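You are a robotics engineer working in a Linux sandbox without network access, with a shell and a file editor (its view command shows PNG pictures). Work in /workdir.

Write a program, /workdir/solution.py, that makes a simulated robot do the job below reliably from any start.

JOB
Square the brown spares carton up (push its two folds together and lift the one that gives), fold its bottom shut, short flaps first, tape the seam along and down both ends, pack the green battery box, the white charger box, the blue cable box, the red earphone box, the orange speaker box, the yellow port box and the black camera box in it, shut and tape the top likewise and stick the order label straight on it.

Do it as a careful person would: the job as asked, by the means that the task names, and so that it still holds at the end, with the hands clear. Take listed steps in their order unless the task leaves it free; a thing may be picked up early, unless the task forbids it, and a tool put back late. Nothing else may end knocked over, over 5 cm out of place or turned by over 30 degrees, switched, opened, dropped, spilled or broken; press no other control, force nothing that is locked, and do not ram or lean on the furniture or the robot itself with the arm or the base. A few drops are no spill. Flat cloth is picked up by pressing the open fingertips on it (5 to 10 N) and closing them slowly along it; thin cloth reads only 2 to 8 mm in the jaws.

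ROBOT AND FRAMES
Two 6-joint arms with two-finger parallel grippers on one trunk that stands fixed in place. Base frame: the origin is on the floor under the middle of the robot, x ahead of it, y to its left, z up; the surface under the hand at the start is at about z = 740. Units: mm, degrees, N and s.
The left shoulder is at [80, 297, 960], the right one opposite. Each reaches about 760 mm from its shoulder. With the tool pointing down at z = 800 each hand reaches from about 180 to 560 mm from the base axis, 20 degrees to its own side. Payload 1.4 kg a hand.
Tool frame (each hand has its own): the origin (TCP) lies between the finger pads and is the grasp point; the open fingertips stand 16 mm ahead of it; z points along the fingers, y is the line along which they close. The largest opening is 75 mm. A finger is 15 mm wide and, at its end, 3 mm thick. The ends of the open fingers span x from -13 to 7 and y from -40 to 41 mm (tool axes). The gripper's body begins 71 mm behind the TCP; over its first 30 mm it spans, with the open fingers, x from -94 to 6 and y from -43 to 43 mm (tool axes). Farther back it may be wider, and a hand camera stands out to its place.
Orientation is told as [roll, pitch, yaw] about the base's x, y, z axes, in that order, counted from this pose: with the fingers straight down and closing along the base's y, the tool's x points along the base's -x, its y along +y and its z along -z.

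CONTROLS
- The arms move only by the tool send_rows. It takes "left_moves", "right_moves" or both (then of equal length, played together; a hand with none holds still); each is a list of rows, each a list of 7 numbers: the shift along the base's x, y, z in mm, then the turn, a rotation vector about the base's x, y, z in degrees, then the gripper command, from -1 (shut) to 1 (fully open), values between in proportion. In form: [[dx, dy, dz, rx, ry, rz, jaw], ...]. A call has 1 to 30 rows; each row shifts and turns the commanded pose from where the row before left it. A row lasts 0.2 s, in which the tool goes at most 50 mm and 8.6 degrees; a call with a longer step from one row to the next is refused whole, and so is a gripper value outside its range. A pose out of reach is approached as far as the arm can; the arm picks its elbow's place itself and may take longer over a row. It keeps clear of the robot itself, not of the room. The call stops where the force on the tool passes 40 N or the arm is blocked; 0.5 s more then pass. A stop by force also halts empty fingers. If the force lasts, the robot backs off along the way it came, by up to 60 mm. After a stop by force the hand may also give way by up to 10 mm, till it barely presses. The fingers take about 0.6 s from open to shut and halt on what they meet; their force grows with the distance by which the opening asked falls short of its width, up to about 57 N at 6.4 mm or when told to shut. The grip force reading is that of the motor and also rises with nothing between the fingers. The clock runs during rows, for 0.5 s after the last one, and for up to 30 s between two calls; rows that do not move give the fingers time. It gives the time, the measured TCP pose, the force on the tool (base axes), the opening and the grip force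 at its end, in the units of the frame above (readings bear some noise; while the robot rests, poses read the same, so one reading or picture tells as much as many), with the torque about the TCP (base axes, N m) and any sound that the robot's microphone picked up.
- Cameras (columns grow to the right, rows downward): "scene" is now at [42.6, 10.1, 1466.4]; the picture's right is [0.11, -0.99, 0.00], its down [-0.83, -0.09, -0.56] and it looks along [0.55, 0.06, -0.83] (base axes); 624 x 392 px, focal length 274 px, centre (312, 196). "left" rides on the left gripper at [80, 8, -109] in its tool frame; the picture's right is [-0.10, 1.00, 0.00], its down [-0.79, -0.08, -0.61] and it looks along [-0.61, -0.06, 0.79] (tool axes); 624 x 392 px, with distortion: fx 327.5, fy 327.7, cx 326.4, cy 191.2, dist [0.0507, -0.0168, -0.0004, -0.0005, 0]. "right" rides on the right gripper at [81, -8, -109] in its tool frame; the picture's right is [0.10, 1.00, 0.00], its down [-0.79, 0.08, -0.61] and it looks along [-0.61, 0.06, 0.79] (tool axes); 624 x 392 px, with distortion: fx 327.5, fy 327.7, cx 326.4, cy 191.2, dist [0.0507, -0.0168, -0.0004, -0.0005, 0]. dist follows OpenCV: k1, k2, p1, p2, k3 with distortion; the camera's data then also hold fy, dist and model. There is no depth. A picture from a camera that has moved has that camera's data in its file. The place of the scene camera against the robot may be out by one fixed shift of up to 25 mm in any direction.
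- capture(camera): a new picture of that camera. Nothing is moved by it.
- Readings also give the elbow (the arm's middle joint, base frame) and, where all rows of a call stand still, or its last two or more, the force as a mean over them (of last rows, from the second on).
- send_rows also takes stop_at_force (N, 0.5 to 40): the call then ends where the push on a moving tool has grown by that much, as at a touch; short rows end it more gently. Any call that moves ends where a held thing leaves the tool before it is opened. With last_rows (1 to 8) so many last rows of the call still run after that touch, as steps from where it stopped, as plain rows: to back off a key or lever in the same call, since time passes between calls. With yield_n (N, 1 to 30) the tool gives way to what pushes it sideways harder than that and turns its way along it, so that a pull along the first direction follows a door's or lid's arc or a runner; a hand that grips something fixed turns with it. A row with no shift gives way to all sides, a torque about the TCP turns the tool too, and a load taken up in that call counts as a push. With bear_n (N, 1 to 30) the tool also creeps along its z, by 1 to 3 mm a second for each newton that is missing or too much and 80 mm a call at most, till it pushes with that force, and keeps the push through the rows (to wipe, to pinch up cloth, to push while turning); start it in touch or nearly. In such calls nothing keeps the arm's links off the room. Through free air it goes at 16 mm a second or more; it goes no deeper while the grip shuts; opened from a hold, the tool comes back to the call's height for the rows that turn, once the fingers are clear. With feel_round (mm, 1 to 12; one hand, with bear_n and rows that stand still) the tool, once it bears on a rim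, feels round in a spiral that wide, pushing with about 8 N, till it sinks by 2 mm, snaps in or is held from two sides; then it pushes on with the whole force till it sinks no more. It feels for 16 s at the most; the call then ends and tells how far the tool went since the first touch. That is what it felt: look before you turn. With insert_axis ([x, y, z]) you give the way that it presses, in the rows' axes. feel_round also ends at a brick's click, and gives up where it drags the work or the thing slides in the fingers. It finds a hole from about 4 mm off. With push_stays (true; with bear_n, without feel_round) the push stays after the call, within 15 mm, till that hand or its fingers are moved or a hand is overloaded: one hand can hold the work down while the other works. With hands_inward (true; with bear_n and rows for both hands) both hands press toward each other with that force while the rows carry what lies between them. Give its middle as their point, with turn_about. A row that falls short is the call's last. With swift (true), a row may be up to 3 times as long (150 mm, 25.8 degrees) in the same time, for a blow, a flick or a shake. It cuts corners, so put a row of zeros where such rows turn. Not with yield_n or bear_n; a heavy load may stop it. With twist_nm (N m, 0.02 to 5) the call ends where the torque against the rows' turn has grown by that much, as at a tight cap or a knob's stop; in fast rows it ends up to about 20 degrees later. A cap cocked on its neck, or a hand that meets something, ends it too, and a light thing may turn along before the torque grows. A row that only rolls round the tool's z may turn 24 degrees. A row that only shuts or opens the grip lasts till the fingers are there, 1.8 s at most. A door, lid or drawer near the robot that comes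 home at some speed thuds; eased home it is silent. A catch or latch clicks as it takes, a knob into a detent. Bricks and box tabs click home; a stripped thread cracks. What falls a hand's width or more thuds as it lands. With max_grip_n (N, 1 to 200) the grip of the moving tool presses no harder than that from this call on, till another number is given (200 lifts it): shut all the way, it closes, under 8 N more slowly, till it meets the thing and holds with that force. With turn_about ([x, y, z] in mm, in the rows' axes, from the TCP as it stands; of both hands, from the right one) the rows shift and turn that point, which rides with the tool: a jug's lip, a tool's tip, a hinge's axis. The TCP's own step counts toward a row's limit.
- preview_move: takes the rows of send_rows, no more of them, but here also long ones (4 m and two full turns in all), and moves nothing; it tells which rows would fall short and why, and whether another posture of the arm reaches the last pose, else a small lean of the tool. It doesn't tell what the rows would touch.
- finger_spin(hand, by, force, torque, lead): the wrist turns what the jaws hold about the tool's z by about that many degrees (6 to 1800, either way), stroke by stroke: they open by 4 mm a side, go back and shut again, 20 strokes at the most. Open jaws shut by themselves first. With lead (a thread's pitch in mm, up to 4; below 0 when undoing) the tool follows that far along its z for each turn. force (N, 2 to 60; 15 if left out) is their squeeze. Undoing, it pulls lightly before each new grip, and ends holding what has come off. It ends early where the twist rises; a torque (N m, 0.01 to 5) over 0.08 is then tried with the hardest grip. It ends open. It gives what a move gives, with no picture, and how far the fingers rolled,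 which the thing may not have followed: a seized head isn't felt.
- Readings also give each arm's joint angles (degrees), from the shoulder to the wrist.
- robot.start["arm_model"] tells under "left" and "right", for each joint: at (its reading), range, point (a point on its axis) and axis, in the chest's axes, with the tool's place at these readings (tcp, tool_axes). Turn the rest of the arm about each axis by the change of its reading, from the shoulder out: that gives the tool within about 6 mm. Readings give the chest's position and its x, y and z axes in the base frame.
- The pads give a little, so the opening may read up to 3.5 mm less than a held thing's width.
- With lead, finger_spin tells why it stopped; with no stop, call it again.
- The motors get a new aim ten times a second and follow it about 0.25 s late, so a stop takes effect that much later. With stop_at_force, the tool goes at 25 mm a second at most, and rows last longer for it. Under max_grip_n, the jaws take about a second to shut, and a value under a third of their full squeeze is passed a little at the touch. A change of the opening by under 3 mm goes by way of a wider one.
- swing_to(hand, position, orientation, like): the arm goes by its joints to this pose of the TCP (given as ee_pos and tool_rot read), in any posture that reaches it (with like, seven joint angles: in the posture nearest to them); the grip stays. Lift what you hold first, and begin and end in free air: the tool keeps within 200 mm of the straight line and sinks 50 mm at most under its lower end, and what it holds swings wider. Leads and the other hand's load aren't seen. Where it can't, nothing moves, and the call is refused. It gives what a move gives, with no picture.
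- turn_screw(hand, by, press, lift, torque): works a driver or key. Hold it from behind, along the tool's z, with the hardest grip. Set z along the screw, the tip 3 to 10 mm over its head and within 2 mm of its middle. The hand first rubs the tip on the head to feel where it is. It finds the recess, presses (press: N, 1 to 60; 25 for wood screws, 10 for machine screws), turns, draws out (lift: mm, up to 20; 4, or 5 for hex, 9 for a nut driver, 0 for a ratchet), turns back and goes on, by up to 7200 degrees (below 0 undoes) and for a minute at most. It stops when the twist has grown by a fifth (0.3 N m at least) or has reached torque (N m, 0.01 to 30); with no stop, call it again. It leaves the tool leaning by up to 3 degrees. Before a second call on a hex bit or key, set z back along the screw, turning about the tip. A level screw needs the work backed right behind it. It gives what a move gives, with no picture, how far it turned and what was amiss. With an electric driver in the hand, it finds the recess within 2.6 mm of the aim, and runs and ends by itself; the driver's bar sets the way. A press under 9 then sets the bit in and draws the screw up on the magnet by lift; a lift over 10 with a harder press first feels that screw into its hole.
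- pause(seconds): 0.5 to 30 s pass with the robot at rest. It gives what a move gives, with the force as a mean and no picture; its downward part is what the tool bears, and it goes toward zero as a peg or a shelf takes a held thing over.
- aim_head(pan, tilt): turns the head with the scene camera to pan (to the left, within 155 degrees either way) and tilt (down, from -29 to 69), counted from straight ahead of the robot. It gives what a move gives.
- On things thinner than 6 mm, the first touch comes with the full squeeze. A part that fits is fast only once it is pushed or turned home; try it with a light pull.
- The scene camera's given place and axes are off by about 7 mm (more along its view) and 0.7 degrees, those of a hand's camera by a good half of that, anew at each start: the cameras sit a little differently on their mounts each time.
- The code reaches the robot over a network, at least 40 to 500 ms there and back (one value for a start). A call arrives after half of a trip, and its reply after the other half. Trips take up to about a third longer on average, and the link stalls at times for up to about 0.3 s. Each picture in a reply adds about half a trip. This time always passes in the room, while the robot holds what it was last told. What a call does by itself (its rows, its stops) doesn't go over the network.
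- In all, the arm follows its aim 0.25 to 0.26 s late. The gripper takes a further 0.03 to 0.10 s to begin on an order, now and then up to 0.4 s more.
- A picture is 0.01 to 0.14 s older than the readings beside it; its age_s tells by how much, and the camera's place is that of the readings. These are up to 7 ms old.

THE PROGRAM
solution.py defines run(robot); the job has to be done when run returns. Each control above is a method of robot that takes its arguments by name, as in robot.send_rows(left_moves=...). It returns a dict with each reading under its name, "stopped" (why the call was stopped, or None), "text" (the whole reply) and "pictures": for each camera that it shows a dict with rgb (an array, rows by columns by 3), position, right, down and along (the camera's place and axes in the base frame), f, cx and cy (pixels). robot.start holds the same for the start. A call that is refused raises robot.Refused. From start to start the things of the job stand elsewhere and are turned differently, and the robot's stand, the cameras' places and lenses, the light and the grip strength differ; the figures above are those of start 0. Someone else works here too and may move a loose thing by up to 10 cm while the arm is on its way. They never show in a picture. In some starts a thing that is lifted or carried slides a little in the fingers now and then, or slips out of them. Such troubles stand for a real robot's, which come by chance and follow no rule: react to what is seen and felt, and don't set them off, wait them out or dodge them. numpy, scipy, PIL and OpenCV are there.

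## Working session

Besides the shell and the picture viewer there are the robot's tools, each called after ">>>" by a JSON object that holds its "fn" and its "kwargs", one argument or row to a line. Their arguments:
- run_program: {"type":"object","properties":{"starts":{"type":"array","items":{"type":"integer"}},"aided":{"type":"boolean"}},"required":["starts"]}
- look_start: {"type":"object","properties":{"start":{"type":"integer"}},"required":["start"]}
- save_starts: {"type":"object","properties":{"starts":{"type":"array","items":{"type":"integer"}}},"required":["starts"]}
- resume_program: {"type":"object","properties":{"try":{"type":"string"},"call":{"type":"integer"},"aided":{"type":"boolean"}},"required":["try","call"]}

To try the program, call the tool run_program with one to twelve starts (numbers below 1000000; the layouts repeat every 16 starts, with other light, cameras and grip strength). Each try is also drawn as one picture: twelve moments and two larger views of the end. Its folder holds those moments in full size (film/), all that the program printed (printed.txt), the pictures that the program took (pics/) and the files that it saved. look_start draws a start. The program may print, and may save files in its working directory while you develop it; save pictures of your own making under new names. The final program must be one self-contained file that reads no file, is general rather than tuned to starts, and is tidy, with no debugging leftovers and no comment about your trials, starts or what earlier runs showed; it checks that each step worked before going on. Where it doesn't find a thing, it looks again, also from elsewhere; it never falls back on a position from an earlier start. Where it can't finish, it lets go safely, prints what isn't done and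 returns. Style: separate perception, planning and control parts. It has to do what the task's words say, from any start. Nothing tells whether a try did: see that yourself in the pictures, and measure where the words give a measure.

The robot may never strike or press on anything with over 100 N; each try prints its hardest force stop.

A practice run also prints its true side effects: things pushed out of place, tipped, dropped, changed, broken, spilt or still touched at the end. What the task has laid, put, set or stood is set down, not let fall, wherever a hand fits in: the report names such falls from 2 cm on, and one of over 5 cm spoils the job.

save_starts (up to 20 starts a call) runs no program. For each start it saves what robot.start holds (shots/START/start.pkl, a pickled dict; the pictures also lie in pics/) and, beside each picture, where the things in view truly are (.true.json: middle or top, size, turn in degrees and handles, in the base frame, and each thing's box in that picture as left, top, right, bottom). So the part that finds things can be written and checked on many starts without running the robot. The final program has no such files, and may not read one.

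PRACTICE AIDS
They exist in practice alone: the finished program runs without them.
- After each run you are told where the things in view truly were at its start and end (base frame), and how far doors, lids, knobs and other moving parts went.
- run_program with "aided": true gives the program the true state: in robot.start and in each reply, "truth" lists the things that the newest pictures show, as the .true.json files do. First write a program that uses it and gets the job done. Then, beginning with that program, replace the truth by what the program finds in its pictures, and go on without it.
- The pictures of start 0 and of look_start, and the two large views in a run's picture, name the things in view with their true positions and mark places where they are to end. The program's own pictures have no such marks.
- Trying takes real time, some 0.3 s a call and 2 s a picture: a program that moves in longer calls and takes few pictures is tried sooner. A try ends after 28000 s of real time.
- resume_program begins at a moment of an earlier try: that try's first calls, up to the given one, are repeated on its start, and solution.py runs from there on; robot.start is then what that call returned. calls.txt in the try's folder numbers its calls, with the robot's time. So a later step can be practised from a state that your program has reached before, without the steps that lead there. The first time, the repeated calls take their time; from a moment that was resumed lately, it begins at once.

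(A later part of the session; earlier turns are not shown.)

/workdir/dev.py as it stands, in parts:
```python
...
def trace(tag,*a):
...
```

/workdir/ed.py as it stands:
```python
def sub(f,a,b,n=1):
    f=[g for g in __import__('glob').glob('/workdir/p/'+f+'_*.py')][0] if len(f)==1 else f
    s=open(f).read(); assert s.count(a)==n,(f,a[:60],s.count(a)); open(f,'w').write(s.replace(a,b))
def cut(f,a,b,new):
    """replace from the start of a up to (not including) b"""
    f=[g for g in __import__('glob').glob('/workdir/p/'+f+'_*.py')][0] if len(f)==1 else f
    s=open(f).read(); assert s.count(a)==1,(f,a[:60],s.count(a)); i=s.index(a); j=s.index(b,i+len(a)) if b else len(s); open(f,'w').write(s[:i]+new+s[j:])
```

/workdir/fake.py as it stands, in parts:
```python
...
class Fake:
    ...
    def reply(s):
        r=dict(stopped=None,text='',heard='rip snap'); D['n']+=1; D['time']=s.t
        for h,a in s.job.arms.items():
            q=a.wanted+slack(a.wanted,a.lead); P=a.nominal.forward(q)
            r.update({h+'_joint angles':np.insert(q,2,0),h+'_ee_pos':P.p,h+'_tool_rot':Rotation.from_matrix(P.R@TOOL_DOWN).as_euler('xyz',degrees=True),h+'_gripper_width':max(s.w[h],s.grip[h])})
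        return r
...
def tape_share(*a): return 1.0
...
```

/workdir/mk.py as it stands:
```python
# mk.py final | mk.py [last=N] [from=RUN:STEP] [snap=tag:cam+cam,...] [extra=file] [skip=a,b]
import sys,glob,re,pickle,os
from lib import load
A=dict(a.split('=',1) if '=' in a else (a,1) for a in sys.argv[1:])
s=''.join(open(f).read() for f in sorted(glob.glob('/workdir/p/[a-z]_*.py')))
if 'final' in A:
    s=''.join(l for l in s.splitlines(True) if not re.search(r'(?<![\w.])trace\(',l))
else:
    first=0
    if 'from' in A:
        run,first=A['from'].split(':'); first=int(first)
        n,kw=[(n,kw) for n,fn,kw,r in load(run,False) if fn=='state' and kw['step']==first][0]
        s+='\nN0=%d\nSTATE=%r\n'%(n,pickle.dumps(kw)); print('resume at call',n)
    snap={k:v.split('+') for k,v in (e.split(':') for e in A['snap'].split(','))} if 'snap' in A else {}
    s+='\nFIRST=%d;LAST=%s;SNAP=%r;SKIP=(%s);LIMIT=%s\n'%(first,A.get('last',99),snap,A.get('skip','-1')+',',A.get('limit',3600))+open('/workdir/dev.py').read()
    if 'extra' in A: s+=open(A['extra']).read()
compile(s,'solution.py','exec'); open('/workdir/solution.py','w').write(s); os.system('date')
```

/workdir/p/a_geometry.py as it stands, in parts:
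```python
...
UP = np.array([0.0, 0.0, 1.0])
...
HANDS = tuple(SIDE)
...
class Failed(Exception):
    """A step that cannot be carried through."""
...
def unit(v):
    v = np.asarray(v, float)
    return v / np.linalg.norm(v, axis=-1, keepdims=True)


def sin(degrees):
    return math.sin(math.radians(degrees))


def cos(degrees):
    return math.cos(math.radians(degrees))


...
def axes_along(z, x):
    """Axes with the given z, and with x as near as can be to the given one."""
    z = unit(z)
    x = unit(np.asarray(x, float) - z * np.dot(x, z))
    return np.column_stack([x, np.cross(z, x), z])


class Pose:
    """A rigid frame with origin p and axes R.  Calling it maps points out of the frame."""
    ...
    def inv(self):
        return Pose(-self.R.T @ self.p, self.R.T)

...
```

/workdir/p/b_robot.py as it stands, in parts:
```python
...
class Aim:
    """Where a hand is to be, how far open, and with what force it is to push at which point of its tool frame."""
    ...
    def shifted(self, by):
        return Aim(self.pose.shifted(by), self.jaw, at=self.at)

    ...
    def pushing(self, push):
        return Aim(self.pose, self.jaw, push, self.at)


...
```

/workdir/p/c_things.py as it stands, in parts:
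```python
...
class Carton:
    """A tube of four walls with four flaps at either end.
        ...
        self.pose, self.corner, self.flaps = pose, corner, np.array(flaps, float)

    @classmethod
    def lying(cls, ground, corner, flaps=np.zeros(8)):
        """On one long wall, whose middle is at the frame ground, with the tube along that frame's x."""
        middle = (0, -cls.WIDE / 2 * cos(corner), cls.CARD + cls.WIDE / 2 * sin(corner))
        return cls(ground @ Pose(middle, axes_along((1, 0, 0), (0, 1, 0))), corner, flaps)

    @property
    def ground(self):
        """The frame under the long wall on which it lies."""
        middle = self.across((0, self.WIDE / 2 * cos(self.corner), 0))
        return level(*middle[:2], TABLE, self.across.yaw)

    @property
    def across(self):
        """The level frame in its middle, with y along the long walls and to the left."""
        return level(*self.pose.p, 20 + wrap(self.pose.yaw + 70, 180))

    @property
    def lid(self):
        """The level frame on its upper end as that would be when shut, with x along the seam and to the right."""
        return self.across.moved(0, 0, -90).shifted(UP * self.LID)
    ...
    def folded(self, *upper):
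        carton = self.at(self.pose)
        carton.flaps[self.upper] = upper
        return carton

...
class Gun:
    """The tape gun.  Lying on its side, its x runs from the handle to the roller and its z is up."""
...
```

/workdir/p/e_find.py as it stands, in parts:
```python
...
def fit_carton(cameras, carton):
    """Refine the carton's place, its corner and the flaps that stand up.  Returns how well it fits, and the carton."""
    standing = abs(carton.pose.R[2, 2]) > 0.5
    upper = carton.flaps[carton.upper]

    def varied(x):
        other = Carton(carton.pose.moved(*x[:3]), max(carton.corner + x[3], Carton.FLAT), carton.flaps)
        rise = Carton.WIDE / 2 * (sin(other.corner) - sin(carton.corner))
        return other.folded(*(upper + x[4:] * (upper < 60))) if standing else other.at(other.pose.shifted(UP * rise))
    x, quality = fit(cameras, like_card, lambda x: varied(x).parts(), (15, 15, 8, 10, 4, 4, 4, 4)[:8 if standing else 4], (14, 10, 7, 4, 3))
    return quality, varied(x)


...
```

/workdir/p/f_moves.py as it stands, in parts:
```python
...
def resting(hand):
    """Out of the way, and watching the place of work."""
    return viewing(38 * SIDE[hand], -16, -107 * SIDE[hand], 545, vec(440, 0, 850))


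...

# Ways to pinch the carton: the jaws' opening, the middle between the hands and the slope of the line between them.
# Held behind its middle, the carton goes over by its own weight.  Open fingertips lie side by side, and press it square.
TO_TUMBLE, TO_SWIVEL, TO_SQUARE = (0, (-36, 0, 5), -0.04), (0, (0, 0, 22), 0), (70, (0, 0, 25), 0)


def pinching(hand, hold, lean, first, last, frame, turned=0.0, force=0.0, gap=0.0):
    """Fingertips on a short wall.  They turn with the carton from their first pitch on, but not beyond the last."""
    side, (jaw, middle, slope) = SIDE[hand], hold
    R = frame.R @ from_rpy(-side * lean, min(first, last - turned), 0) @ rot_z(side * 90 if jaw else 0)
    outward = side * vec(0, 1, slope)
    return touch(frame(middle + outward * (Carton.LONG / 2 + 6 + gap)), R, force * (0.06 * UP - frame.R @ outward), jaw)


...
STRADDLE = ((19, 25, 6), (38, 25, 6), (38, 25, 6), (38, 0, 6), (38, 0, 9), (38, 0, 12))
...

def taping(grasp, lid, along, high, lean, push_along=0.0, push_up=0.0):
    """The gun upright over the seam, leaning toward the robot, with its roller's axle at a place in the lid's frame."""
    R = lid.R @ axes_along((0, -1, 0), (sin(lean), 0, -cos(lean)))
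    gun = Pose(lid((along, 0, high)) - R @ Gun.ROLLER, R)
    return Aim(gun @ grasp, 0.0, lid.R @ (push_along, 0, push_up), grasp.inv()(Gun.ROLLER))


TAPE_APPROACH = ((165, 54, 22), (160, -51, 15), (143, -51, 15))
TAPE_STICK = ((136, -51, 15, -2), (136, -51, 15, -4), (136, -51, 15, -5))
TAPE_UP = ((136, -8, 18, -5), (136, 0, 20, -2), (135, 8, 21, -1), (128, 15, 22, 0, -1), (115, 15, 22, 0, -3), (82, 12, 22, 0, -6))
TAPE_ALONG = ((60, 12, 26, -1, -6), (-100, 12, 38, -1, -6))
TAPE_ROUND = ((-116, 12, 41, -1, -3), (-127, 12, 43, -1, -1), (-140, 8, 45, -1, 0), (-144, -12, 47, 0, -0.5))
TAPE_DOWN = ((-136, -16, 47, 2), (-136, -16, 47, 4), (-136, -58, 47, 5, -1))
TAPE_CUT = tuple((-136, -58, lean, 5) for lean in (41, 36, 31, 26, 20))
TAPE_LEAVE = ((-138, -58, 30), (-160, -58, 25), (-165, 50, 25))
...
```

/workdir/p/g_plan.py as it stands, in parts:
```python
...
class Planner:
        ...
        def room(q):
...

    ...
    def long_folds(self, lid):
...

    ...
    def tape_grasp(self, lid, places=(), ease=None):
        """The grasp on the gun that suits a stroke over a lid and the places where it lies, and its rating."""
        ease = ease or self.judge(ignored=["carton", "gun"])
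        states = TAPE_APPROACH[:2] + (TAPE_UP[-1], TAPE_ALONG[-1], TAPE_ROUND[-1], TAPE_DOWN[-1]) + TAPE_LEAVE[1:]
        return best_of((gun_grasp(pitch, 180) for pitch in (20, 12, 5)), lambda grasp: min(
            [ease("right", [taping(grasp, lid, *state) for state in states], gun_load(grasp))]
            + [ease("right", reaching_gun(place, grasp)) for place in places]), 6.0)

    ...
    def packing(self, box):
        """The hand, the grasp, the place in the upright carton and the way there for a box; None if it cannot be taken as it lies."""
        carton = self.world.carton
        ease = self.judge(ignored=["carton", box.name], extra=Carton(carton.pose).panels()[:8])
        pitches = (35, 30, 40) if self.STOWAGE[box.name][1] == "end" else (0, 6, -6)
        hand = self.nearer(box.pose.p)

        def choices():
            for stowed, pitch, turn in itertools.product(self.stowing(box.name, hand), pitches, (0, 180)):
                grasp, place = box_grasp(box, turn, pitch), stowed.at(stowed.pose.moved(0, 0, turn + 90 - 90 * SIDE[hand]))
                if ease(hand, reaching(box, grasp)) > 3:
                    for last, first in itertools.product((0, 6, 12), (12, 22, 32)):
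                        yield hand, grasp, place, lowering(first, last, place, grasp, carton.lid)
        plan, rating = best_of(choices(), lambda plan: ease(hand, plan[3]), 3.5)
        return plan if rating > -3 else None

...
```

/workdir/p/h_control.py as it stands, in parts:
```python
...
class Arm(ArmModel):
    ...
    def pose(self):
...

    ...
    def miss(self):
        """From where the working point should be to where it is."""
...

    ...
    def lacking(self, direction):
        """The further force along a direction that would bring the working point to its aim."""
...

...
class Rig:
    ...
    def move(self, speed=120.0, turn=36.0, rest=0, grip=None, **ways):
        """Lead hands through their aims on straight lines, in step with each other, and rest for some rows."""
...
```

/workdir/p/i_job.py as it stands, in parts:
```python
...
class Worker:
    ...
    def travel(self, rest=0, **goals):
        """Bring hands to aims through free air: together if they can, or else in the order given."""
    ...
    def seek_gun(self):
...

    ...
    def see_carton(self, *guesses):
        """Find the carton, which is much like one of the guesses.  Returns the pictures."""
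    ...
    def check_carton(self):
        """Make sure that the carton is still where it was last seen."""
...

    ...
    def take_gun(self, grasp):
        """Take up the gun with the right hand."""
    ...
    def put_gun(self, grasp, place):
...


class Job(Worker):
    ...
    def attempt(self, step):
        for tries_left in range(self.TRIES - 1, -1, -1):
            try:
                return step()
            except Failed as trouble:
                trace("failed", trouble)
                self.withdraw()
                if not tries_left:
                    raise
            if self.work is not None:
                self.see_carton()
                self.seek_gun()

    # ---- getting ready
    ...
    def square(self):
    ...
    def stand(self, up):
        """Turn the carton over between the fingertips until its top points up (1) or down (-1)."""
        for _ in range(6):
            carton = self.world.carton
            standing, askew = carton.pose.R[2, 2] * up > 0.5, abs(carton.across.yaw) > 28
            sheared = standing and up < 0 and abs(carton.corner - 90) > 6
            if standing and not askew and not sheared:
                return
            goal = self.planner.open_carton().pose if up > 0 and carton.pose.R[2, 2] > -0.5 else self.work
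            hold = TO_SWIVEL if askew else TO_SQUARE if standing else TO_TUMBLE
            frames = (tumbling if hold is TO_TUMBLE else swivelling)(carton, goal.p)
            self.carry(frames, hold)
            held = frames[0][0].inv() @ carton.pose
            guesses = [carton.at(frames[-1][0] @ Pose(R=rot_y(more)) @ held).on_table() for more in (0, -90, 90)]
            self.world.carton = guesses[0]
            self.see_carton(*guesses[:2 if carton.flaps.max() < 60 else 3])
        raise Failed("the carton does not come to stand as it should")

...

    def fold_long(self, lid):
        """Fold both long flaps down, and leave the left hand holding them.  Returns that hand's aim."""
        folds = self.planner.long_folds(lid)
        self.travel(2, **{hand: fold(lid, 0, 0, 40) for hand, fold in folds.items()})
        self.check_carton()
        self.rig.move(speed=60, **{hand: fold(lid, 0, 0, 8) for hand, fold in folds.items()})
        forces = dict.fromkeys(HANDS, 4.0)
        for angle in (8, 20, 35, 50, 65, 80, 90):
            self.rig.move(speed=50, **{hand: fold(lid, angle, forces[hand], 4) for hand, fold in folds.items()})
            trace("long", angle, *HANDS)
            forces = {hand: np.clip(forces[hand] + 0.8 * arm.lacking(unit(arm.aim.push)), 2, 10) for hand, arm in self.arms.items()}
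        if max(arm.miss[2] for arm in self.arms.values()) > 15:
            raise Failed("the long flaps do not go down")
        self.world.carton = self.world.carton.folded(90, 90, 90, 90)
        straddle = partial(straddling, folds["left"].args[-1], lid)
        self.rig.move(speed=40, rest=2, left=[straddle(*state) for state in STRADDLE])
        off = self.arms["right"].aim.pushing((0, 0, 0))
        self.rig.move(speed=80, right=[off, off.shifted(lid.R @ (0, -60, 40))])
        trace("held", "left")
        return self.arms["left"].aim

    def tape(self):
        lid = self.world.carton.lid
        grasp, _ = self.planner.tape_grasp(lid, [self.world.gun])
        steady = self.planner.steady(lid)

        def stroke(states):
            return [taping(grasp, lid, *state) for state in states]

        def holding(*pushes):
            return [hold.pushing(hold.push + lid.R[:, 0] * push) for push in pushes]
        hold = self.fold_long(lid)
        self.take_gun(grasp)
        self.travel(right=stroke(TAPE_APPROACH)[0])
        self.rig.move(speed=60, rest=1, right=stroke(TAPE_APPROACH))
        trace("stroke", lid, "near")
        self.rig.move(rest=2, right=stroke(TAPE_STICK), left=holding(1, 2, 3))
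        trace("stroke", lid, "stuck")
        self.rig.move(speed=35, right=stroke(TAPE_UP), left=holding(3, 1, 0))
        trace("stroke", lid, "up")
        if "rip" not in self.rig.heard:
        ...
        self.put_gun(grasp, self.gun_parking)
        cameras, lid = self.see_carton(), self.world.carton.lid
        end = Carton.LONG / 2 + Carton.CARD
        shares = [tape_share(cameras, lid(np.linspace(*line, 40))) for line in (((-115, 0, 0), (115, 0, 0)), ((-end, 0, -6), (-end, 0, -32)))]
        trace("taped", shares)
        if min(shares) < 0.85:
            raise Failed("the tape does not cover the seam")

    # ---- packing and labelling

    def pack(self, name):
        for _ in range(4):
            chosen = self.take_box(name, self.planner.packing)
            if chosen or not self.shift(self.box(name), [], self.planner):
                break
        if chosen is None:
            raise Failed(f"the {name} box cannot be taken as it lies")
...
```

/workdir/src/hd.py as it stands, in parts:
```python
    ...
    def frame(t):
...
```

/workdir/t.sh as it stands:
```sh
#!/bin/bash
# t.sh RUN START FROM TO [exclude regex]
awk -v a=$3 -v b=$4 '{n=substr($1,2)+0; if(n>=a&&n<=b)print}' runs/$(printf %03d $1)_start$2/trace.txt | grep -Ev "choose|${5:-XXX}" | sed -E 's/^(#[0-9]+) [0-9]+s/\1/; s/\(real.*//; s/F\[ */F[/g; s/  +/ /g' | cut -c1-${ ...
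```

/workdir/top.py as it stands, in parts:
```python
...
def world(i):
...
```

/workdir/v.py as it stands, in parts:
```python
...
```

```bash
cd /workdir && cat > e1.py <<'EOF'
from ed import *
cut('f','# Ways to pinch','def pinching(','''# Ways to pinch the carton: the jaws' opening, the middle between the hands and the slope of the line between them.
# Held behind its middle, the carton goes over by its own weight.  Open fingertips lie side by side, and press it square.
TO_RAISE, TO_TIP = (0, (-28, 0, 0), -0.04), (0, (-40, 0, -8), 0)
TO_SWIVEL, TO_SQUARE = (0, (0, 0, 22), 0), (70, (0, 0, 25), 0)


''')
cut('f','TAPE_UP =','TAPE_ALONG','''TAPE_UP = ((136, -8, 18, -5), (136, 0, 20, -2), (136, 12, 21, -1, 1), (135, 19, 22, 0, 1))
TAPE_OVER = ((135, 19, 22, 0, 1), (118, 19, 22, -0.5, 0.5), (100, 19, 22, -1))
TAPE_ON = ((96, 13, 22, -1, -3), (80, 12, 22, -1, -6))
''')
cut('f','def taping(','TAPE_APPROACH','''def taping(grasp, lid, along, high, lean, push_along=0.0, push_up=0.0):
    """The gun upright over the seam, leaning toward the robot, with its roller's axle at a place in the lid's frame."""
    R = lid.R @ axes_along((0, -1, 0), (sin(lean), 0, -cos(lean)))
    gun = Pose(lid((along, 0, high)) - R @ Gun.ROLLER, R)
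    return Aim(gun @ grasp, 0.0, lid.R @ (push_along, 0, push_up), grasp.inv()(Gun.ROLLER))


''')
sub('g','(TAPE_UP[-1], TAPE_ALONG[-1]','(TAPE_ON[-1], TAPE_ALONG[-1]')
sub('i','''            hold = TO_SWIVEL if askew else TO_SQUARE if standing else TO_TUMBLE
            frames = (tumbling if hold is TO_TUMBLE else swivelling)(carton, goal.p)
''','''            hold = TO_SWIVEL if askew else TO_SQUARE if standing else TO_TIP if carton.stands else TO_RAISE
            frames = (swivelling if askew or standing else tumbling)(carton, goal.p)
''')
sub('c','''    @property
    def upper(self):''','''    @property
    def stands(self):
        """Whether it is on one of its ends."""
        return abs(self.pose.R[2, 2]) > 0.5

    @property
    def upper(self):''')
sub('e','''    standing = abs(carton.pose.R[2, 2]) > 0.5
    upper = carton.flaps[carton.upper]
''','''    standing, upper = carton.stands, carton.flaps[carton.upper]
''')
sub('i','''                self.see_carton()
                self.seek_gun()
''','''                carton = self.world.carton
                sprung = [carton.folded(90, 90, angle, angle) for angle in (25, 52) if carton.stands and carton.flaps[carton.upper][0] > 60]
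                self.see_carton(carton, *sprung)
                self.seek_gun()
''')
cut('i','    def fold_long(','    # ---- packing','''    def fold_long(self, lid):
        """Fold both long flaps down, and leave the left hand holding them."""
        folds, begin = self.planner.long_folds(lid), np.clip(self.world.carton.flaps[self.world.carton.upper][2:].min() - 5, 0, 75)
        self.travel(2, **{hand: fold(lid, 0, 0, 40) for hand, fold in folds.items()})
        self.check_carton()
        self.rig.move(speed=60, **{hand: [fold(lid, begin / 2, 0, 20), fold(lid, begin, 0, 8)] for hand, fold in folds.items()})
        forces = dict.fromkeys(HANDS, 4.0)
        for angle in [angle for angle in (8, 20, 35, 50, 65, 80, 90, 90, 90) if angle > begin]:
            self.rig.move(speed=50, **{hand: fold(lid, angle, forces[hand], 4) for hand, fold in folds.items()})
            trace("long", angle, *HANDS)
            if angle == 90 and max(arm.miss[2] for arm in self.arms.values()) < 10:
                break
            forces = {hand: np.clip(forces[hand] + 0.8 * arm.lacking(unit(arm.aim.push)), 2, 10) for hand, arm in self.arms.items()}
        else:
            raise Failed("the long flaps do not go down")
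        self.world.carton = self.world.carton.folded(90, 90, 90, 90)
        straddle = partial(straddling, folds["left"].args[-1], lid)
        self.rig.move(speed=40, rest=2, left=[straddle(*state) for state in STRADDLE])
        off = self.arms["right"].aim.pushing((0, 0, 0))
        self.rig.move(speed=80, right=[off, off.shifted(lid.R @ (0, -60, 40))])
        trace("held", "left")

    def tape(self):
        lid = self.world.carton.lid
        grasp, _ = self.planner.tape_grasp(lid, [self.world.gun])
        steady = self.planner.steady(lid)

        def stroke(states, higher=0.0):
            return [taping(grasp, lid.shifted(UP * higher), *state) for state in states]
        self.fold_long(lid)
        self.take_gun(grasp)
        self.tape_far_end(lid, stroke)
        self.tape_seam(lid, stroke, steady)
        self.travel(left=resting("left"))
        self.put_gun(grasp, self.gun_parking)
        cameras, lid = self.see_carton(), self.world.carton.lid
        end = Carton.LONG / 2 + Carton.CARD
        shares = [tape_share(cameras, lid(np.linspace(*line, 40))) for line in (((-115, 0, 0), (115, 0, 0)), ((-end, 0, -6), (-end, 0, -32)))]
        trace("taped", shares)
        if min(shares) < 0.85:
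            raise Failed("the tape does not cover the seam")

    def tape_far_end(self, lid, stroke):
        """Stick the tape to the far wall, against the left hand's hold, and roll it up and over the edge."""
        hold, right = self.arms["left"].aim, self.arms["right"]

        def holding(*pushes):
            return [hold.pushing(hold.push + lid.R[:, 0] * push) for push in pushes]
        self.travel(right=stroke(TAPE_APPROACH)[0])
        self.rig.move(speed=60, rest=1, right=stroke(TAPE_APPROACH))
        trace("stroke", lid, "near")
        self.rig.move(rest=2, right=stroke(TAPE_STICK), left=holding(1, 2, 3))
        trace("stroke", lid, "stuck")
        self.roll(35, right=stroke(TAPE_UP), left=holding(3, 1, 0))
        trace("stroke", lid, "up")
        if "rip" not in self.rig.heard:
            raise Failed("the tape has not taken on the carton")
        # The roller would catch on the flaps' ends, so it goes over them with a little room.
        sag = np.clip(-right.miss[2] - 2, -4, 12)
        for more in (0, 6, 12):
            self.roll(35, right=stroke(TAPE_OVER, sag + more))
            trace("stroke", lid, "over")
            if right.miss @ lid.R[:, 0] < 17:
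                return self.roll(35, right=stroke(TAPE_ON))
        raise Failed("the gun does not get over the carton's edge")

    def tape_seam(self, lid, stroke, steady):
        """With the flaps held by the tape, take the left hand aside, roll along the seam and down the near wall, and cut."""
        hold = self.arms["left"].aim
        aside = [hold.pushing(-UP * 3), hold.shifted(lid.R @ (-5, 0, 12)), hold.shifted(lid.R @ (-20, 80, 20)),
                 steady().shifted(lid.R @ (-40, 40, 25)), steady().shifted(UP * 12)]
        trace("stroke", lid, "on")
        self.rig.move(speed=100, left=aside)
        self.rig.move(speed=40, left=[steady(2), steady(6), steady(10)])
        self.roll(60, right=stroke(TAPE_ALONG))
        trace("stroke", lid, "along")
        self.roll(30, right=stroke(TAPE_ROUND), left=steady(14))
        trace("stroke", lid, "round")
        self.rig.move(speed=35, right=stroke(TAPE_DOWN), left=[steady(14, -1), steady(14, -2), steady(14, -3)])
        trace("stroke", lid, "down")
        for aim in stroke(TAPE_CUT):
            if "snap" not in self.rig.heard:
                self.rig.move(turn=15, right=aim)
        trace("stroke", lid, "cut")
        self.rig.move(speed=50, right=stroke(TAPE_LEAVE), left=steady(14))
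        self.rig.move(speed=80, left=[steady(), *aside[:2:-1]])

    def roll(self, speed, **ways):
        self.rig.move(speed=speed, **ways)
        if "snap" in self.rig.heard:
            raise Failed("the tape has torn")

''')
EOF
PYTHONPATH=. python3 e1.py && export OMP_NUM_THREADS=1 && timeout 550 python3 fake.py all 'XXX' 2>&1 | tail -30; python3 mk.py from=37_10:8
```

```text
0(0) 8:Stopped, as the tape has torn. 
1(1) 8:Stopped, as the tape has torn. 
2(2) 8:Stopped, as the tape has torn. 
3(3) 8:Stopped, as the tape has torn. 
4(4) 8:Stopped, as the tape has torn. 
5(5) 8:Stopped, as the tape has torn. 
6(6) 8:Stopped, as the tape has torn. 
7(7) 8:Stopped, as the tape has torn. 
8(8) 8:Stopped, as the tape has torn. 
9(9) 8:Stopped, as the tape has torn. 
10(10) 8:Stopped, as the tape has torn. 
11(11) 8:Stopped, as the tape has torn. 
12(12) 8:Stopped, as the tape has torn. 
13(13) 8:Stopped, as the tape has torn. 
14(14) 8:Stopped, as the tape has torn. 
15(15) 8:Stopped, as the tape has torn. 
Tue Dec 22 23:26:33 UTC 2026
resume at call 104
```

```bash
cd /workdir && grep -n "snap" fake.py; sed -i "s/rip, snap/rip/; s/rip snap/rip/" fake.py; grep -n "rip" fake.py; export OMP_NUM_THREADS=1 && timeout 550 python3 fake.py all 'XXX' 2>&1 | tail -30; python3 mk.py from=37_10:8
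```

```text
11:        r=dict(stopped=None,text='',heard='rip snap'); D['n']+=1; D['time']=s.t
9:    def __init__(s,i): s.start=shot(i); s.t=0; s.job=None; s.grip={h:0 for h in HANDS}; s.w={h:75 for h in HANDS}; s.pics=0
11:        r=dict(stopped=None,text='',heard='rip'); D['n']+=1; D['time']=s.t
14:            r.update({h+'_joint angles':np.insert(q,2,0),h+'_ee_pos':P.p,h+'_tool_rot':Rotation.from_matrix(P.R@TOOL_DOWN).as_euler('xyz',degrees=True),h+'_gripper_width':max(s.w[h],s.grip[h])})
59:    def take(s,hand,way,width,*a): s.rig.robot.grip[hand]=width; Job.take(s,hand,way,width,*a)
60:    def put(s,hand,way): Job.put(s,hand,way); s.rig.robot.grip[hand]=1
66:    r=Fake(i%16); r.grip['left']=1; j=r.job=Dry(r); j.L=LAY[i%16]; j.seed=i; D['n']=0; t=time.process_time(); o=io.StringIO()
7(7) 21:Stopped, as the right hand has no room for its move. 
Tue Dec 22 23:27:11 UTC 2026
resume at call 104
```

>>> {"fn": "resume_program", "kwargs": {
  "try": "037_start10",
  "call": 104,
  "aided": true
}}

```text
start 10: the program ran to its end; ended at 449 s after 97 calls; force stops 0; side effects: none; picture: runs/041_start10/film.png
truly, at the start (base frame, mm): brown spares carton middle [435.0, 95.0, 742.0], turned -90.0 degrees; green battery box middle [506.0, 274.0, 749.0], turned 47.0 degrees; brown spares carton inside top [390.0, 95.0, 828.0], turned -90.0 degrees; white charger box middle [635.0, 372.0, 757.0], turned 108.0 degrees; blue cable box middle [637.0, 126.0, 752.0], turned 145.0 degrees; red earphone box middle [317.0, 343.0, 754.0], turned -175.0 degrees; orange speaker box middle [418.0, 407.0, 753.0], turned 38.0 degrees; yellow port box middle [334.0, -258.0, 750.0], turned -87.0 degrees; black camera box middle [650.0, 221.0, 751.0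], turned -41.0 degrees; order label middle [671.0, -288.0, 815.0], turned -132.0 degrees; brown spares carton back bottom flap middle [341.0, -75.0, 752.0], turned to 0.0 degrees (shut 90.0, open 0.0); brown spares carton front bottom flap middle [341.0, 95.0, 742.0], turned to 0.0 degrees (shut 90.0, open 0.0); brown spares carton back wall middle [435.0, -75.0, 752.0], turned to 178.0 degrees (shut 90.0, open 0.0); brown spares carton left bottom flap middle [345.0, 130.0, 749.0], turned to 0.0 degrees (shut 90.0, open 0.0); brown spares carton left wall middle [435.0, 130.0, 749.0], turned to 2.0 degrees (shut 90.0, open 0.0); brown spares carton back top flap middle [529.0, -75.0, 752.0], turned to 0.0 degrees (shut 90.0, open 0.0)
truly, at the end (base frame, mm): brown spares carton middle [400.0, -58.0, 876.0], turned -24.0 degrees; green battery box middle [506.0, 274.0, 749.0], turned 47.0 degrees; brown spares carton inside top [435.0, 22.0, 921.0], turned -24.0 degrees; white charger box middle [635.0, 372.0, 757.0], turned 108.0 degrees; blue cable box middle [637.0, 126.0, 752.0], turned 145.0 degrees; red earphone box middle [317.0, 343.0, 754.0], turned -175.0 degrees; orange speaker box middle [418.0, 407.0, 753.0], turned 38.0 degrees; yellow port box middle [499.0, -442.0, 750.0], turned -109.0 degrees; black camera box middle [650.0, 221.0, 751.0], turned -41.0 degrees; order label middle [671.0, -288.0, 815.0], turned -132.0 degrees; brown spares carton left bottom flap middle [365.0, 51.0, 923.0], turned to 90.2 degrees (shut 90.0, open 0.0); brown spares carton left wall middle [326.0, 70.0, 876.0], turned to 88.1 degrees (shut 90.0, open 0.0); brown spares carton back bottom flap middle [457.0, 60.0, 927.0], turned to 90.3 degrees (shut 90.0, open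 0.0); brown spares carton front bottom flap middle [417.0, -18.0, 927.0], turned to 90.3 degrees (shut 90.0, open 0.0); red tape gun middle [384.0, -359.0, 769.0], turned 96.0 degrees; brown spares carton back wall middle [475.0, 99.0, 876.0], turned to 91.9 degrees (shut 90.0, open 0.0)
truly, parts that move: brown spares carton back bottom flap turns from 90 (shut) to 0 (open) degrees: 0 at the start, 0 to 90.3 on the way, 90.3 at the end; brown spares carton front bottom flap turns from 90 (shut) to 0 (open) degrees: 0 at the start, -0.7 to 90.3 on the way, 90.3 at the end; brown spares carton back wall turns from 90 (shut) to 0 (open) degrees: 178 at the start, 45 to 178 on the way, 91.9 at the end; brown spares carton left bottom flap turns from 90 (shut) to 0 (open) degrees: 0 at the start, 0 to 147.2 on the way, 90.2 at the end; brown spares carton left wall turns from 90 (shut) to 0 (open) degrees: 2 at the start, 2 to 135 on the way, 88.1 at the end; brown spares carton back top flap turns from 90 (shut) to 0 (open) degrees: 0 at the start, 0 to 0.8 on the way, 0.7 at the end; brown spares carton left top flap turns from 90 (shut) to 0 (open) degrees: 0 at the start, 0 to 0 on the way, -0 at the end; brown spares carton front top flap turns from 90 (shut) to 0 (open) degrees: 0 at the start, 0 to 2.2 on the way, 0.2 at the end
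#128 283s failed the tape has torn
#160 353s failed the tape has torn
#192 422s failed the tape has torn
Stopped, as the tape has torn. Not done: shut and tape the bottom; stand the carton upright; pack the green box; pack the blue box; pack the yellow box; pack the red box; pack the white box; pack the black box; pack the orange box; fold the short flaps of the top; turn the top's seam to the gun; lay the tape gun ready; shut and tape the top; stick the label on; put the tape gun back.
#201 449s end real 189 cpu 2
```

```bash
cd /workdir && ./t.sh 41 10 0 900 'long [0-8]|carton 1' | head -150
```

```text
#104 == 8 shut and tape the bottom 
#114 long 90 L(miss[5,-4,5] F[-0.9 1.3 -5.1] w0.0) R(miss[2,2,1] F[-0.6 -1.2 -6.2] w0.0)
#116 held L(miss[2,-7,6] F[1.8 -0.2 -14.3] w38.2)
#119 gun 2 0.78 0.71 [375,-358,769]/93(e-8,4,0/2)
#121 took R(miss[-1,-3,1] F[0.1 0.7 -0.8] w21.8) 24
#124 stroke near r[137,-4,-60] F[0.1 -0.3 1.2] l[-45,17,7] F[2. 0.5 -14.7]
#125 stroke stuck r[139,-2,-55] F[-5.2 0.3 0.1] l[-46,18,6] F[5. 0.3 -14.5]
#126 !! heard: rip, rip
#126 stroke up r[140,2,21] F[0.1 0.6 0.1] l[-45,17,6] F[2. 0.5 -14.7]
#127 stroke over r[85,2,9] F[-0. -0.7 0.7] l[-45,17,7] F[2. 0.4 -14.7]
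#128 !! heard: snap, rip
#128 failed the tape has torn
#132 !! heard: snap
#134 put R(miss[1,-1,3] F[0. 0.3 -0.7] w21.8)
#140 carton 3 0.86 0.45 [426,20,876] h-22 Z[0,0,-1] a87 f[90,90,90,90] TRUE e[0,0,-1] r[0,0,1] a87 bb90 fb90 lb90
#141 gun 1 0.67 0.91 [375,-354,769]/94(e-5,6,0/2)
#146 long 90 L(miss[-3,8,3] F[2.7 -4.6 -7. ] w0.0) R(miss[-1,-3,-1] F[0.9 1.6 -3.1] w0.0)
#148 held L(miss[3,-7,6] F[1.4 0. -13.9] w37.7)
#151 gun 2 0.77 0.74 [373,-356,769]/95(e-7,4,0/3)
#153 took R(miss[0,-3,3] F[0.2 0.7 -1.4] w21.6) 24
#156 stroke near r[140,-2,-60] F[-0. -0.6 1.8] l[-45,16,7] F[1.6 0.5 -14.3]
#157 stroke stuck r[143,0,-55] F[-5.5 -0.3 0.9] l[-46,17,6] F[4.8 0.4 -14.4]
#158 !! heard: rip, rip
#158 stroke up r[139,3,22] F[0.2 0.4 0. ] l[-45,16,7] F[1.6 0.5 -14.3]
#159 stroke over r[88,1,8] F[0. 0.2 -0.3] l[-45,16,7] F[1.6 0.5 -14.3]
#160 !! heard: snap, rip
#160 failed the tape has torn
#164 !! heard: snap
#166 put R(miss[2,-1,5] F[-0. 0.2 -0.9] w21.6)
#172 carton 3 0.88 0.45 [428,21,876] h-22 Z[0,0,-1] a87 f[90,90,90,90] TRUE e[-1,0,-1] r[0,0,1] a88 bb90 fb90 lb90
#173 gun 1 0.66 0.94 [374,-353,769]/96(e-6,6,0/1)
#178 long 90 L(miss[-3,8,3] F[3. -5. -7.5] w0.0) R(miss[0,-3,-1] F[0.3 0.7 -2.2] w0.0)
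#180 held L(miss[2,-7,6] F[1.5 -0.1 -13.9] w37.8)
#183 gun 2 0.75 0.75 [372,-355,769]/97(e-8,3,0/2)
#185 took R(miss[0,-2,4] F[0.3 0.5 -1.7] w21.9) 24
#188 stroke near r[138,-4,-59] F[0.2 0.6 0.4] l[-46,16,6] F[1.8 0.5 -14.5]
#189 stroke stuck r[143,-1,-55] F[-5.3 0.5 -0. ] l[-46,19,6] F[4.4 0.1 -13.7]
#190 !! heard: rip, rip
#190 stroke up r[139,5,22] F[0. -0.3 0.6] l[-45,17,7] F[1.8 0.4 -14.4]
#191 stroke over r[88,3,11] F[0.2 0.5 -0.4] l[-45,17,7] F[1.8 0.4 -14.4]
#192 !! heard: snap, rip
#192 failed the tape has torn
#196 !! heard: snap
#198 put R(miss[2,-2,6] F[0. 0.7 -2. ] w21.9)
#201 end real 189 cpu 2
```

```bash
cd /workdir && python3 v.py 41 3 0.66 138:230,100,390,240 139:180,20,460,230 140:180,20,460,230 170:230,100,390,240 171:180,20,460,230 172:180,20,460,230
```

```text
6
```

View /workdir/pics/o.png

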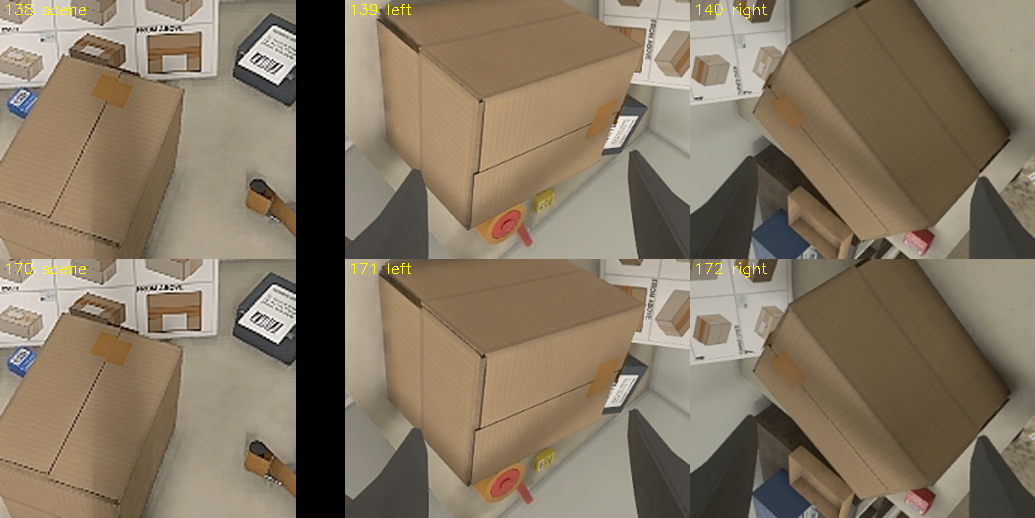

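```bash
cd /workdir && cat > e1.py <<'EOF'
from ed import *
cut('f','TAPE_UP =','TAPE_ALONG','''TAPE_UP = ((136, -8, 18, -5), (136, 2, 20, -3), (136, 8, 21, -1), (132, 14, 22))
TAPE_OVER = tuple((124 - 5 * step, 14 + 1.2 * step, 22) for step in range(9))
TAPE_ON = ((80, 12, 22, 0, -6),)
''')
cut('i','        # The roller would catch on','    def tape_seam','''        # Pressed down, the roller would catch on the flaps' ends; but the tape tears if it is drawn far without pressure.
        for along, high, lean in TAPE_OVER:
            self.roll(35, right=stroke([(along, high, lean)]))
            trace("stroke", lid, "over")
            if (at_wall - right.point) @ lid.R[:, 0] > 24:
                return self.roll(35, right=stroke([*[(along, 10, lean, 0, -push) for push in (0, 1, 3, 5)], *TAPE_ON]))
        raise Failed("the gun does not get over the carton's edge")

''')
sub('i','''        trace("stroke", lid, "stuck")
''','''        trace("stroke", lid, "stuck")
        at_wall = right.point
''')
sub('i','''        def stroke(states, higher=0.0):
            return [taping(grasp, lid.shifted(UP * higher), *state) for state in states]''','''        def stroke(states):
            return [taping(grasp, lid, *state) for state in states]''')
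sub('h','''    @property
    def miss(self):
        """From where the working point should be to where it is."""
        return self.pose(self.aim.at) - self.aim.pose(self.aim.at)''','''    @property
    def point(self):
        """Where the working point is."""
        return self.pose(self.aim.at)

    @property
    def miss(self):
        """From where the working point should be to where it is."""
        return self.point - self.aim.pose(self.aim.at)''')
EOF
PYTHONPATH=. python3 e1.py && export OMP_NUM_THREADS=1 && timeout 550 python3 fake.py 10 'XXX' 2>&1 | tail -30; python3 mk.py from=37_10:8
```

```text
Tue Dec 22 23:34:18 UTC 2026
resume at call 104
```

>>> {"fn": "resume_program", "kwargs": {
  "try": "037_start10",
  "call": 104,
  "aided": true
}}

```text
start 10: the program ran to its end; ended at 774 s after 264 calls; force stops 0; side effects: none; picture: runs/042_start10/film.png
truly, at the start (base frame, mm): brown spares carton middle [435.0, 95.0, 742.0], turned -90.0 degrees; green battery box middle [506.0, 274.0, 749.0], turned 47.0 degrees; brown spares carton inside top [390.0, 95.0, 828.0], turned -90.0 degrees; white charger box middle [635.0, 372.0, 757.0], turned 108.0 degrees; blue cable box middle [637.0, 126.0, 752.0], turned 145.0 degrees; red earphone box middle [317.0, 343.0, 754.0], turned -175.0 degrees; orange speaker box middle [418.0, 407.0, 753.0], turned 38.0 degrees; yellow port box middle [334.0, -258.0, 750.0], turned -87.0 degrees; black camera box middle [650.0, 221.0, 751.0], turned -41.0 degrees; order label middle [671.0, -288.0, 815.0], turned -132.0 degrees; brown spares carton back bottom flap middle [341.0, -75.0, 752.0], turned to 0.0 degrees (shut 90.0, open 0.0); brown spares carton front bottom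 flap middle [341.0, 95.0, 742.0], turned to 0.0 degrees (shut 90.0, open 0.0); brown spares carton back wall middle [435.0, -75.0, 752.0], turned to 178.0 degrees (shut 90.0, open 0.0); brown spares carton left bottom flap middle [345.0, 130.0, 749.0], turned to 0.0 degrees (shut 90.0, open 0.0); brown spares carton left wall middle [435.0, 130.0, 749.0], turned to 2.0 degrees (shut 90.0, open 0.0); brown spares carton back top flap middle [529.0, -75.0, 752.0], turned to 0.0 degrees (shut 90.0, open 0.0)
truly, at the end (base frame, mm): brown spares carton middle [456.0, -25.0, 792.0], turned -92.0 degrees; green battery box middle [393.0, -97.0, 756.0], turned -2.0 degrees; blue cable box middle [331.0, -96.0, 759.0], turned -2.0 degrees; red earphone box middle [404.0, -27.0, 757.0], turned 180.0 degrees; orange speaker box middle [338.0, -23.0, 790.0], turned -1.0 degrees; yellow port box middle [340.0, 44.0, 757.0], turned -3.0 degrees; black camera box middle [403.0, -22.0, 782.0], turned 178.0 degrees; order label middle [671.0, -288.0, 815.0], turned -132.0 degrees; brown spares carton right top flap middle [365.0, -103.0, 842.0], turned to 86.1 degrees (shut 90.0, open 0.0); brown spares carton back top flap middle [282.0, -24.0, 886.0], turned to -0.3 degrees (shut 90.0, open 0.0); brown spares carton right wall middle [364.0, -146.0, 792.0], turned to 87.8 degrees (shut 90.0, open 0.0); red tape gun middle [391.0, -367.0, 769.0], turned 92.0 degrees; brown spares carton left top flap middle [374.0, 54.0, 840.0], turned to 88.9 degrees (shut 90.0, open 0.0); brown spares carton left wall middle [374.0, 97.0, 792.0], turned to 87.8 degrees (shut 90.0, open 0.0); brown spares carton front top flap middle [456.0, -25.0, 886.0], turned to 0.5 degrees (shut 90.0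, open 0.0); brown spares carton back wall middle [282.0, -24.0, 792.0], turned to 92.2 degrees (shut 90.0, open 0.0)
truly, parts that move: brown spares carton back bottom flap turns from 90 (shut) to 0 (open) degrees: 0 at the start, 0 to 90.3 on the way, 90 at the end; brown spares carton front bottom flap turns from 90 (shut) to 0 (open) degrees: 0 at the start, -0.7 to 90.3 on the way, 90.1 at the end; brown spares carton back wall turns from 90 (shut) to 0 (open) degrees: 178 at the start, 92.2 to 178 on the way, 92.2 at the end; brown spares carton left bottom flap turns from 90 (shut) to 0 (open) degrees: 0 at the start, 0 to 90.1 on the way, 89.7 at the end; brown spares carton left wall turns from 90 (shut) to 0 (open) degrees: 2 at the start, 2 to 87.9 on the way, 87.8 at the end; brown spares carton back top flap turns from 90 (shut) to 0 (open) degrees: 0 at the start, -1.3 to 0.3 on the way, -0.3 at the end; brown spares carton left top flap turns from 90 (shut) to 0 (open) degrees: -0 at the start, -0.4 to 145.9 on the way, 88.9 at the end; brown spares carton right bottom flap turns from 90 (shut) to 0 (open) degrees: 90.5 at the start, 89.7 to 90.5 on the way, 89.7 at the end
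#330 697s failed the short flaps do not stay down
#347 731s failed the short flaps do not stay down
#364 766s failed the short flaps do not stay down
Stopped, as the short flaps do not stay down. Not done: fold the short flaps of the top; turn the top's seam to the gun; lay the tape gun ready; shut and tape the top; stick the label on; put the tape gun back.
#368 773s end real 405 cpu 7
```

```bash
cd /workdir && ./t.sh 42 10 0 900 'long [0-8]|carton 1' | head -150
```

```text
#104 == 8 shut and tape the bottom 
#114 long 90 L(miss[7,-3,5] F[-0.8 0.7 -5.9] w0.0) R(miss[2,2,2] F[-0.3 -0.5 -7. ] w0.0)
#116 held L(miss[3,-7,6] F[1.3 0. -13.8] w38.0)
#119 gun 2 0.79 0.71 [376,-358,769]/93(e-7,4,0/2)
#121 took R(miss[0,-2,2] F[0.1 0.6 -0.9] w21.8) 24
#124 stroke near r[135,-4,-61] F[0.3 0.1 0.8] l[-45,16,6] F[1.7 0.6 -14.4]
#125 stroke stuck r[138,-2,-54] F[-5.1 0.4 -0.1] l[-46,17,7] F[4.7 0.4 -14.3]
#126 !! heard: rip, rip
#126 stroke up r[133,0,11] F[0.2 0.6 -0.3] l[-45,18,6] F[1.3 0.3 -13.9]
#127 stroke over r[123,-3,7] F[-0.1 0.1 0.8] l[-45,18,6] F[1.3 0.3 -13.9]
#128 stroke over r[121,-3,10] F[-0.1 0.7 0.2] l[-45,18,6] F[1.3 0.3 -13.9]
#129 stroke over r[116,-2,12] F[-0.1 0.4 0.4] l[-45,18,6] F[1.3 0.3 -13.9]
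#130 stroke over r[112,-3,13] F[-0.2 0.5 0.4] l[-45,18,6] F[1.3 0.3 -13.9]
#131 !! heard: rip, rip
#131 stroke on r[88,-2,11] F[-0.3 0.9 -6.5] l[-45,18,6] F[1.3 0.3 -13.9]
#134 !! heard: rip, rip, rip, rip
#134 stroke along r[-108,0,11] F[-0.2 0.3 -5.8] l[10,57,5] F[-0.2 0.4 -10.2]
#135 stroke round r[-144,-6,-18] F[-0.4 0. 1.2] l[10,57,5] F[-0.3 0.5 -14.3]
#136 !! heard: rip
#136 stroke down r[-136,-5,-64] F[5.1 0.6 -0.5] l[11,56,5] F[-3.4 0.6 -14.3]
#137 !! heard: snap
#137 stroke cut r[-135,-3,-62] F[4.8 -0.3 0.3] l[11,56,5] F[-3.4 0.6 -14.3]
#144 put R(miss[1,-4,3] F[0.4 0.9 -2.1] w21.8)
#151 carton 3 0.86 0.56 [425,20,876] h-23 Z[0,0,-1] a88 f[90,90,90,90] TRUE e[-1,0,-1] r[0,0,0] a87 bb90 fb90 lb90
#151 taped (1.00 1.00)
#151 == 9 stand the carton upright 
#155 pinched L(miss[-2,0,-5] F[4.6 -1. 3.8] w0.1) R(miss[1,0,-9] F[-6.6 2.5 1.3] w0.1)
#156 carried L(miss[3,-1,-1] F[-1.2 -6.1 1.4] w0.1) R(miss[-5,3,-7] F[1. 6.8 0.7] w0.1)
#161 carton 3 0.92 0.71 [435,19,876] h-90 Z[0,0,-1] a87 f[90,90,90,90] TRUE e[-1,-1,-1] r[0,0,0] a87 bb90 fb90 lb90 rb90
#164 pinched L(miss[-1,-1,-3] F[-4.7 -3.2 3.2] w0.1) R(miss[1,1,2] F[-0. 6.7 0.9] w0.2)
#165 carried L(miss[-3,-1,4] F[0.7 -7.2 -0.3] w0.1) R(miss[-3,3,11] F[0.4 7.3 -1.5] w0.2)
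#170 carton 3 0.83 0.72 [428,19,828] h-90 Z[-1,0,0] a87 f[90,90,90,90] TRUE e[-3,0,0] r[0,0,0] a87 fb90 lb90
#173 pinched L(miss[3,-2,0] F[-3.7 -3.8 3.6] w0.0) R(miss[1,1,0] F[0.3 7.1 -0.2] w0.0)
#174 carried L(miss[3,-4,5] F[0.7 -6.1 0.6] w0.0) R(miss[-3,-1,6] F[-0.4 8.4 -1.8] w0.0)
#179 carton 3 0.81 0.78 [367,-23,792] h-91 Z[0,0,1] a88 f[1,1,3,2] TRUE e[-1,0,0] r[0,0,0] a87 
#179 == 10 pack the green box 
#181 box (0.82 gre499,275(e-1,1,0/0))
#183 took L(miss[2,0,1] F[-0.8 0.4 1.6] w53.3) 54
#188 put L(miss[1,-2,5] F[0.5 -0.8 -1.9] w53.3)
#192 packed (0.02 gre365,-126(e-28,-31,0/5)) [104,1,-88]
#192 == 11 pack the blue box 
#192 shifting blu629,124(e-2,-2,0/0)
#194 box (0.87 blu634,129(e3,3,0/0))
#196 took L(miss[9,-4,7] F[0.6 -0.1 -0.4] w39.7) 45
#200 put L(miss[7,-4,7] F[-0.1 0.3 -0.2] w39.7)
#204 box (0.82 blu441,175(e0,2,0/1))
#206 box (0.85 blu440,174(e-1,1,0/0))
#208 took L(miss[6,-2,3] F[0.1 0. -0.4] w38.7) 40
#213 put L(miss[-1,-5,8] F[0.8 -0.5 -1.8] w38.7)
#217 packed (0.08 blu304,-125(e-22,-30,0/76)) [104,-60,-86]
#217 == 12 pack the yellow box 
#219 box (0.89 yel490,-443(e-2,-2,0/1))
#221 took R(miss[2,-1,3] F[1.3 -0.5 -2.3] w41.3) 42
#226 put R(miss[-1,0,7] F[0.8 1.8 -4.3] w41.3)
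#230 packed (0.03 yel370,77(e34,33,0/12)) [-101,1,-88]
#230 == 13 pack the red box 
#232 box (0.95 red309,341(e-1,-2,0/1))
#234 took L(miss[-2,2,1] F[0. -0.3 -0.4] w50.4) 52
#239 put L(miss[1,-3,6] F[0.4 0.2 -1.4] w50.4)
#243 packed (0.67 red403,-34(e4,-7,0/-1)) [10,36,-87]
#243 == 14 pack the white box 
#243 shifting whi629,371(e1,-1,0/3)
#245 box (0.65 whi629,376(e0,4,0/0))
#247 took L(miss[6,-2,5] F[-0.1 0.3 -0.7] w45.4) 46
#251 put L(miss[0,-4,4] F[1.2 0.3 -2.5] w45.4)
#255 box (0.86 whi437,173(e2,1,0/0))
#258 box (0.95 whi437,172(e1,0,0/0))
#260 took L(miss[2,0,1] F[-0.2 0. -0.3] w45.6) 46
#265 put L(miss[1,-6,8] F[0.4 0.7 -2.7] w45.6)
#269 packed (-0.28 whi368,7(e34,31,0/-6)) [-31,1,-84]
#269 == 15 pack the black box 
#269 shifting bla643,218(e-1,-3,0/1)
#271 box (0.64 bla642,226(e-1,5,0/-3))
#273 took L(miss[8,-5,10] F[-0.5 0.6 -0.7] w47.0) 48
#277 put L(miss[3,0,9] F[1.6 -1.1 -4.6] w47.0)
#281 box (0.66 bla436,178(e-7,-2,0/76))
#281 shifting bla436,178(e-7,-2,0/76)
#283 box (0.81 bla443,180(e0,0,0/0))
#285 box (0.79 bla444,180(e1,0,0/0))
#287 took L(miss[3,2,2] F[-0.1 -0.4 -0.5] w37.4) 38
#291 put L(miss[1,0,5] F[-0.2 -0. -1.8] w37.4)
#295 box (0.75 bla439,174(e2,-2,0/-5))
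#297 box (0.75 bla440,179(e3,3,0/5))
#299 took L(miss[3,2,2] F[-0.3 -0.3 -0.8] w37.6) 38
#304 put L(miss[1,-4,7] F[0.4 0.4 -2. ] w37.6)
#308 packed (0.72 bla401,-28(e2,-7,0/1)) [4,34,-62]
#308 == 16 pack the orange box 
#310 box (0.93 ora410,407(e-1,0,0/0))
#312 took L(miss[-1,-1,1] F[-0.1 0. 0.9] w43.1) 44
#317 put L(miss[-3,-4,4] F[0.7 0.7 -1.6] w43.1)
#321 packed (0.60 ora344,-26(e12,-4,0/-9)) [4,-22,-54]
#321 == 17 fold the short flaps of the top 
#324 overbent L(miss[-2,-1,2] F[0.9 2.2 -3.5] w0.0) R(miss[0,5,2] F[0.4 -3.1 -2.5] w0.1)
#330 carton 3 0.77 0.69 [363,-24,792] h-92 Z[0,0,1] a88 f[4,1,2,2] TRUE e[0,0,0] r[0,0,0] a87 lt89 rt86
#330 failed the short flaps do not stay down
#337 carton 3 0.69 0.72 [362,-23,792] h-92 Z[0,0,1] a87 f[12,11,2,2] TRUE e[-1,1,0] r[0,0,0] a87 lt89 rt86
#338 gun 1 0.67 0.93 [380,-360,769]/93(e-5,6,0/1)
#341 overbent L(miss[-1,-1,2] F[0.8 2.3 -3.2] w0.2) R(miss[-1,5,3] F[0.5 -3.1 -2.9] w0.2)
#347 carton 3 0.78 0.71 [363,-24,792] h-92 Z[0,0,1] a87 f[12,12,1,2] TRUE e[0,0,0] r[0,0,0] a87 lt89 rt86
#347 failed the short flaps do not stay down
#354 carton 3 0.78 0.73 [362,-24,792] h-92 Z[0,0,1] a87 f[13,13,2,2] TRUE e[-1,0,0] r[0,0,0] a87 lt89 rt86
#355 gun 1 0.67 0.93 [380,-360,769]/93(e-5,6,0/1)
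#358 overbent L(miss[-3,-2,1] F[0.6 2.8 -2.3] w0.2) R(miss[0,5,3] F[0.8 -2.7 -3.8] w0.0)
#364 carton 3 0.78 0.71 [363,-24,792] h-92 Z[0,0,1] a88 f[12,15,2,2] TRUE e[0,0,0] r[0,0,0] a87 lt89 rt86
#364 failed the short flaps do not stay down
#368 end real 405 cpu 7
```

```bash
cd /workdir && python3 v.py 42 4 0.55 323:230,120,410,260 328:230,120,410,260 329:150,0,500,260 330:150,0,500,260 192 217 230 243 269 308 321 177:230,120,410,260 178:150,0,500,260 179:150,0,500,260
```

```text
14
```

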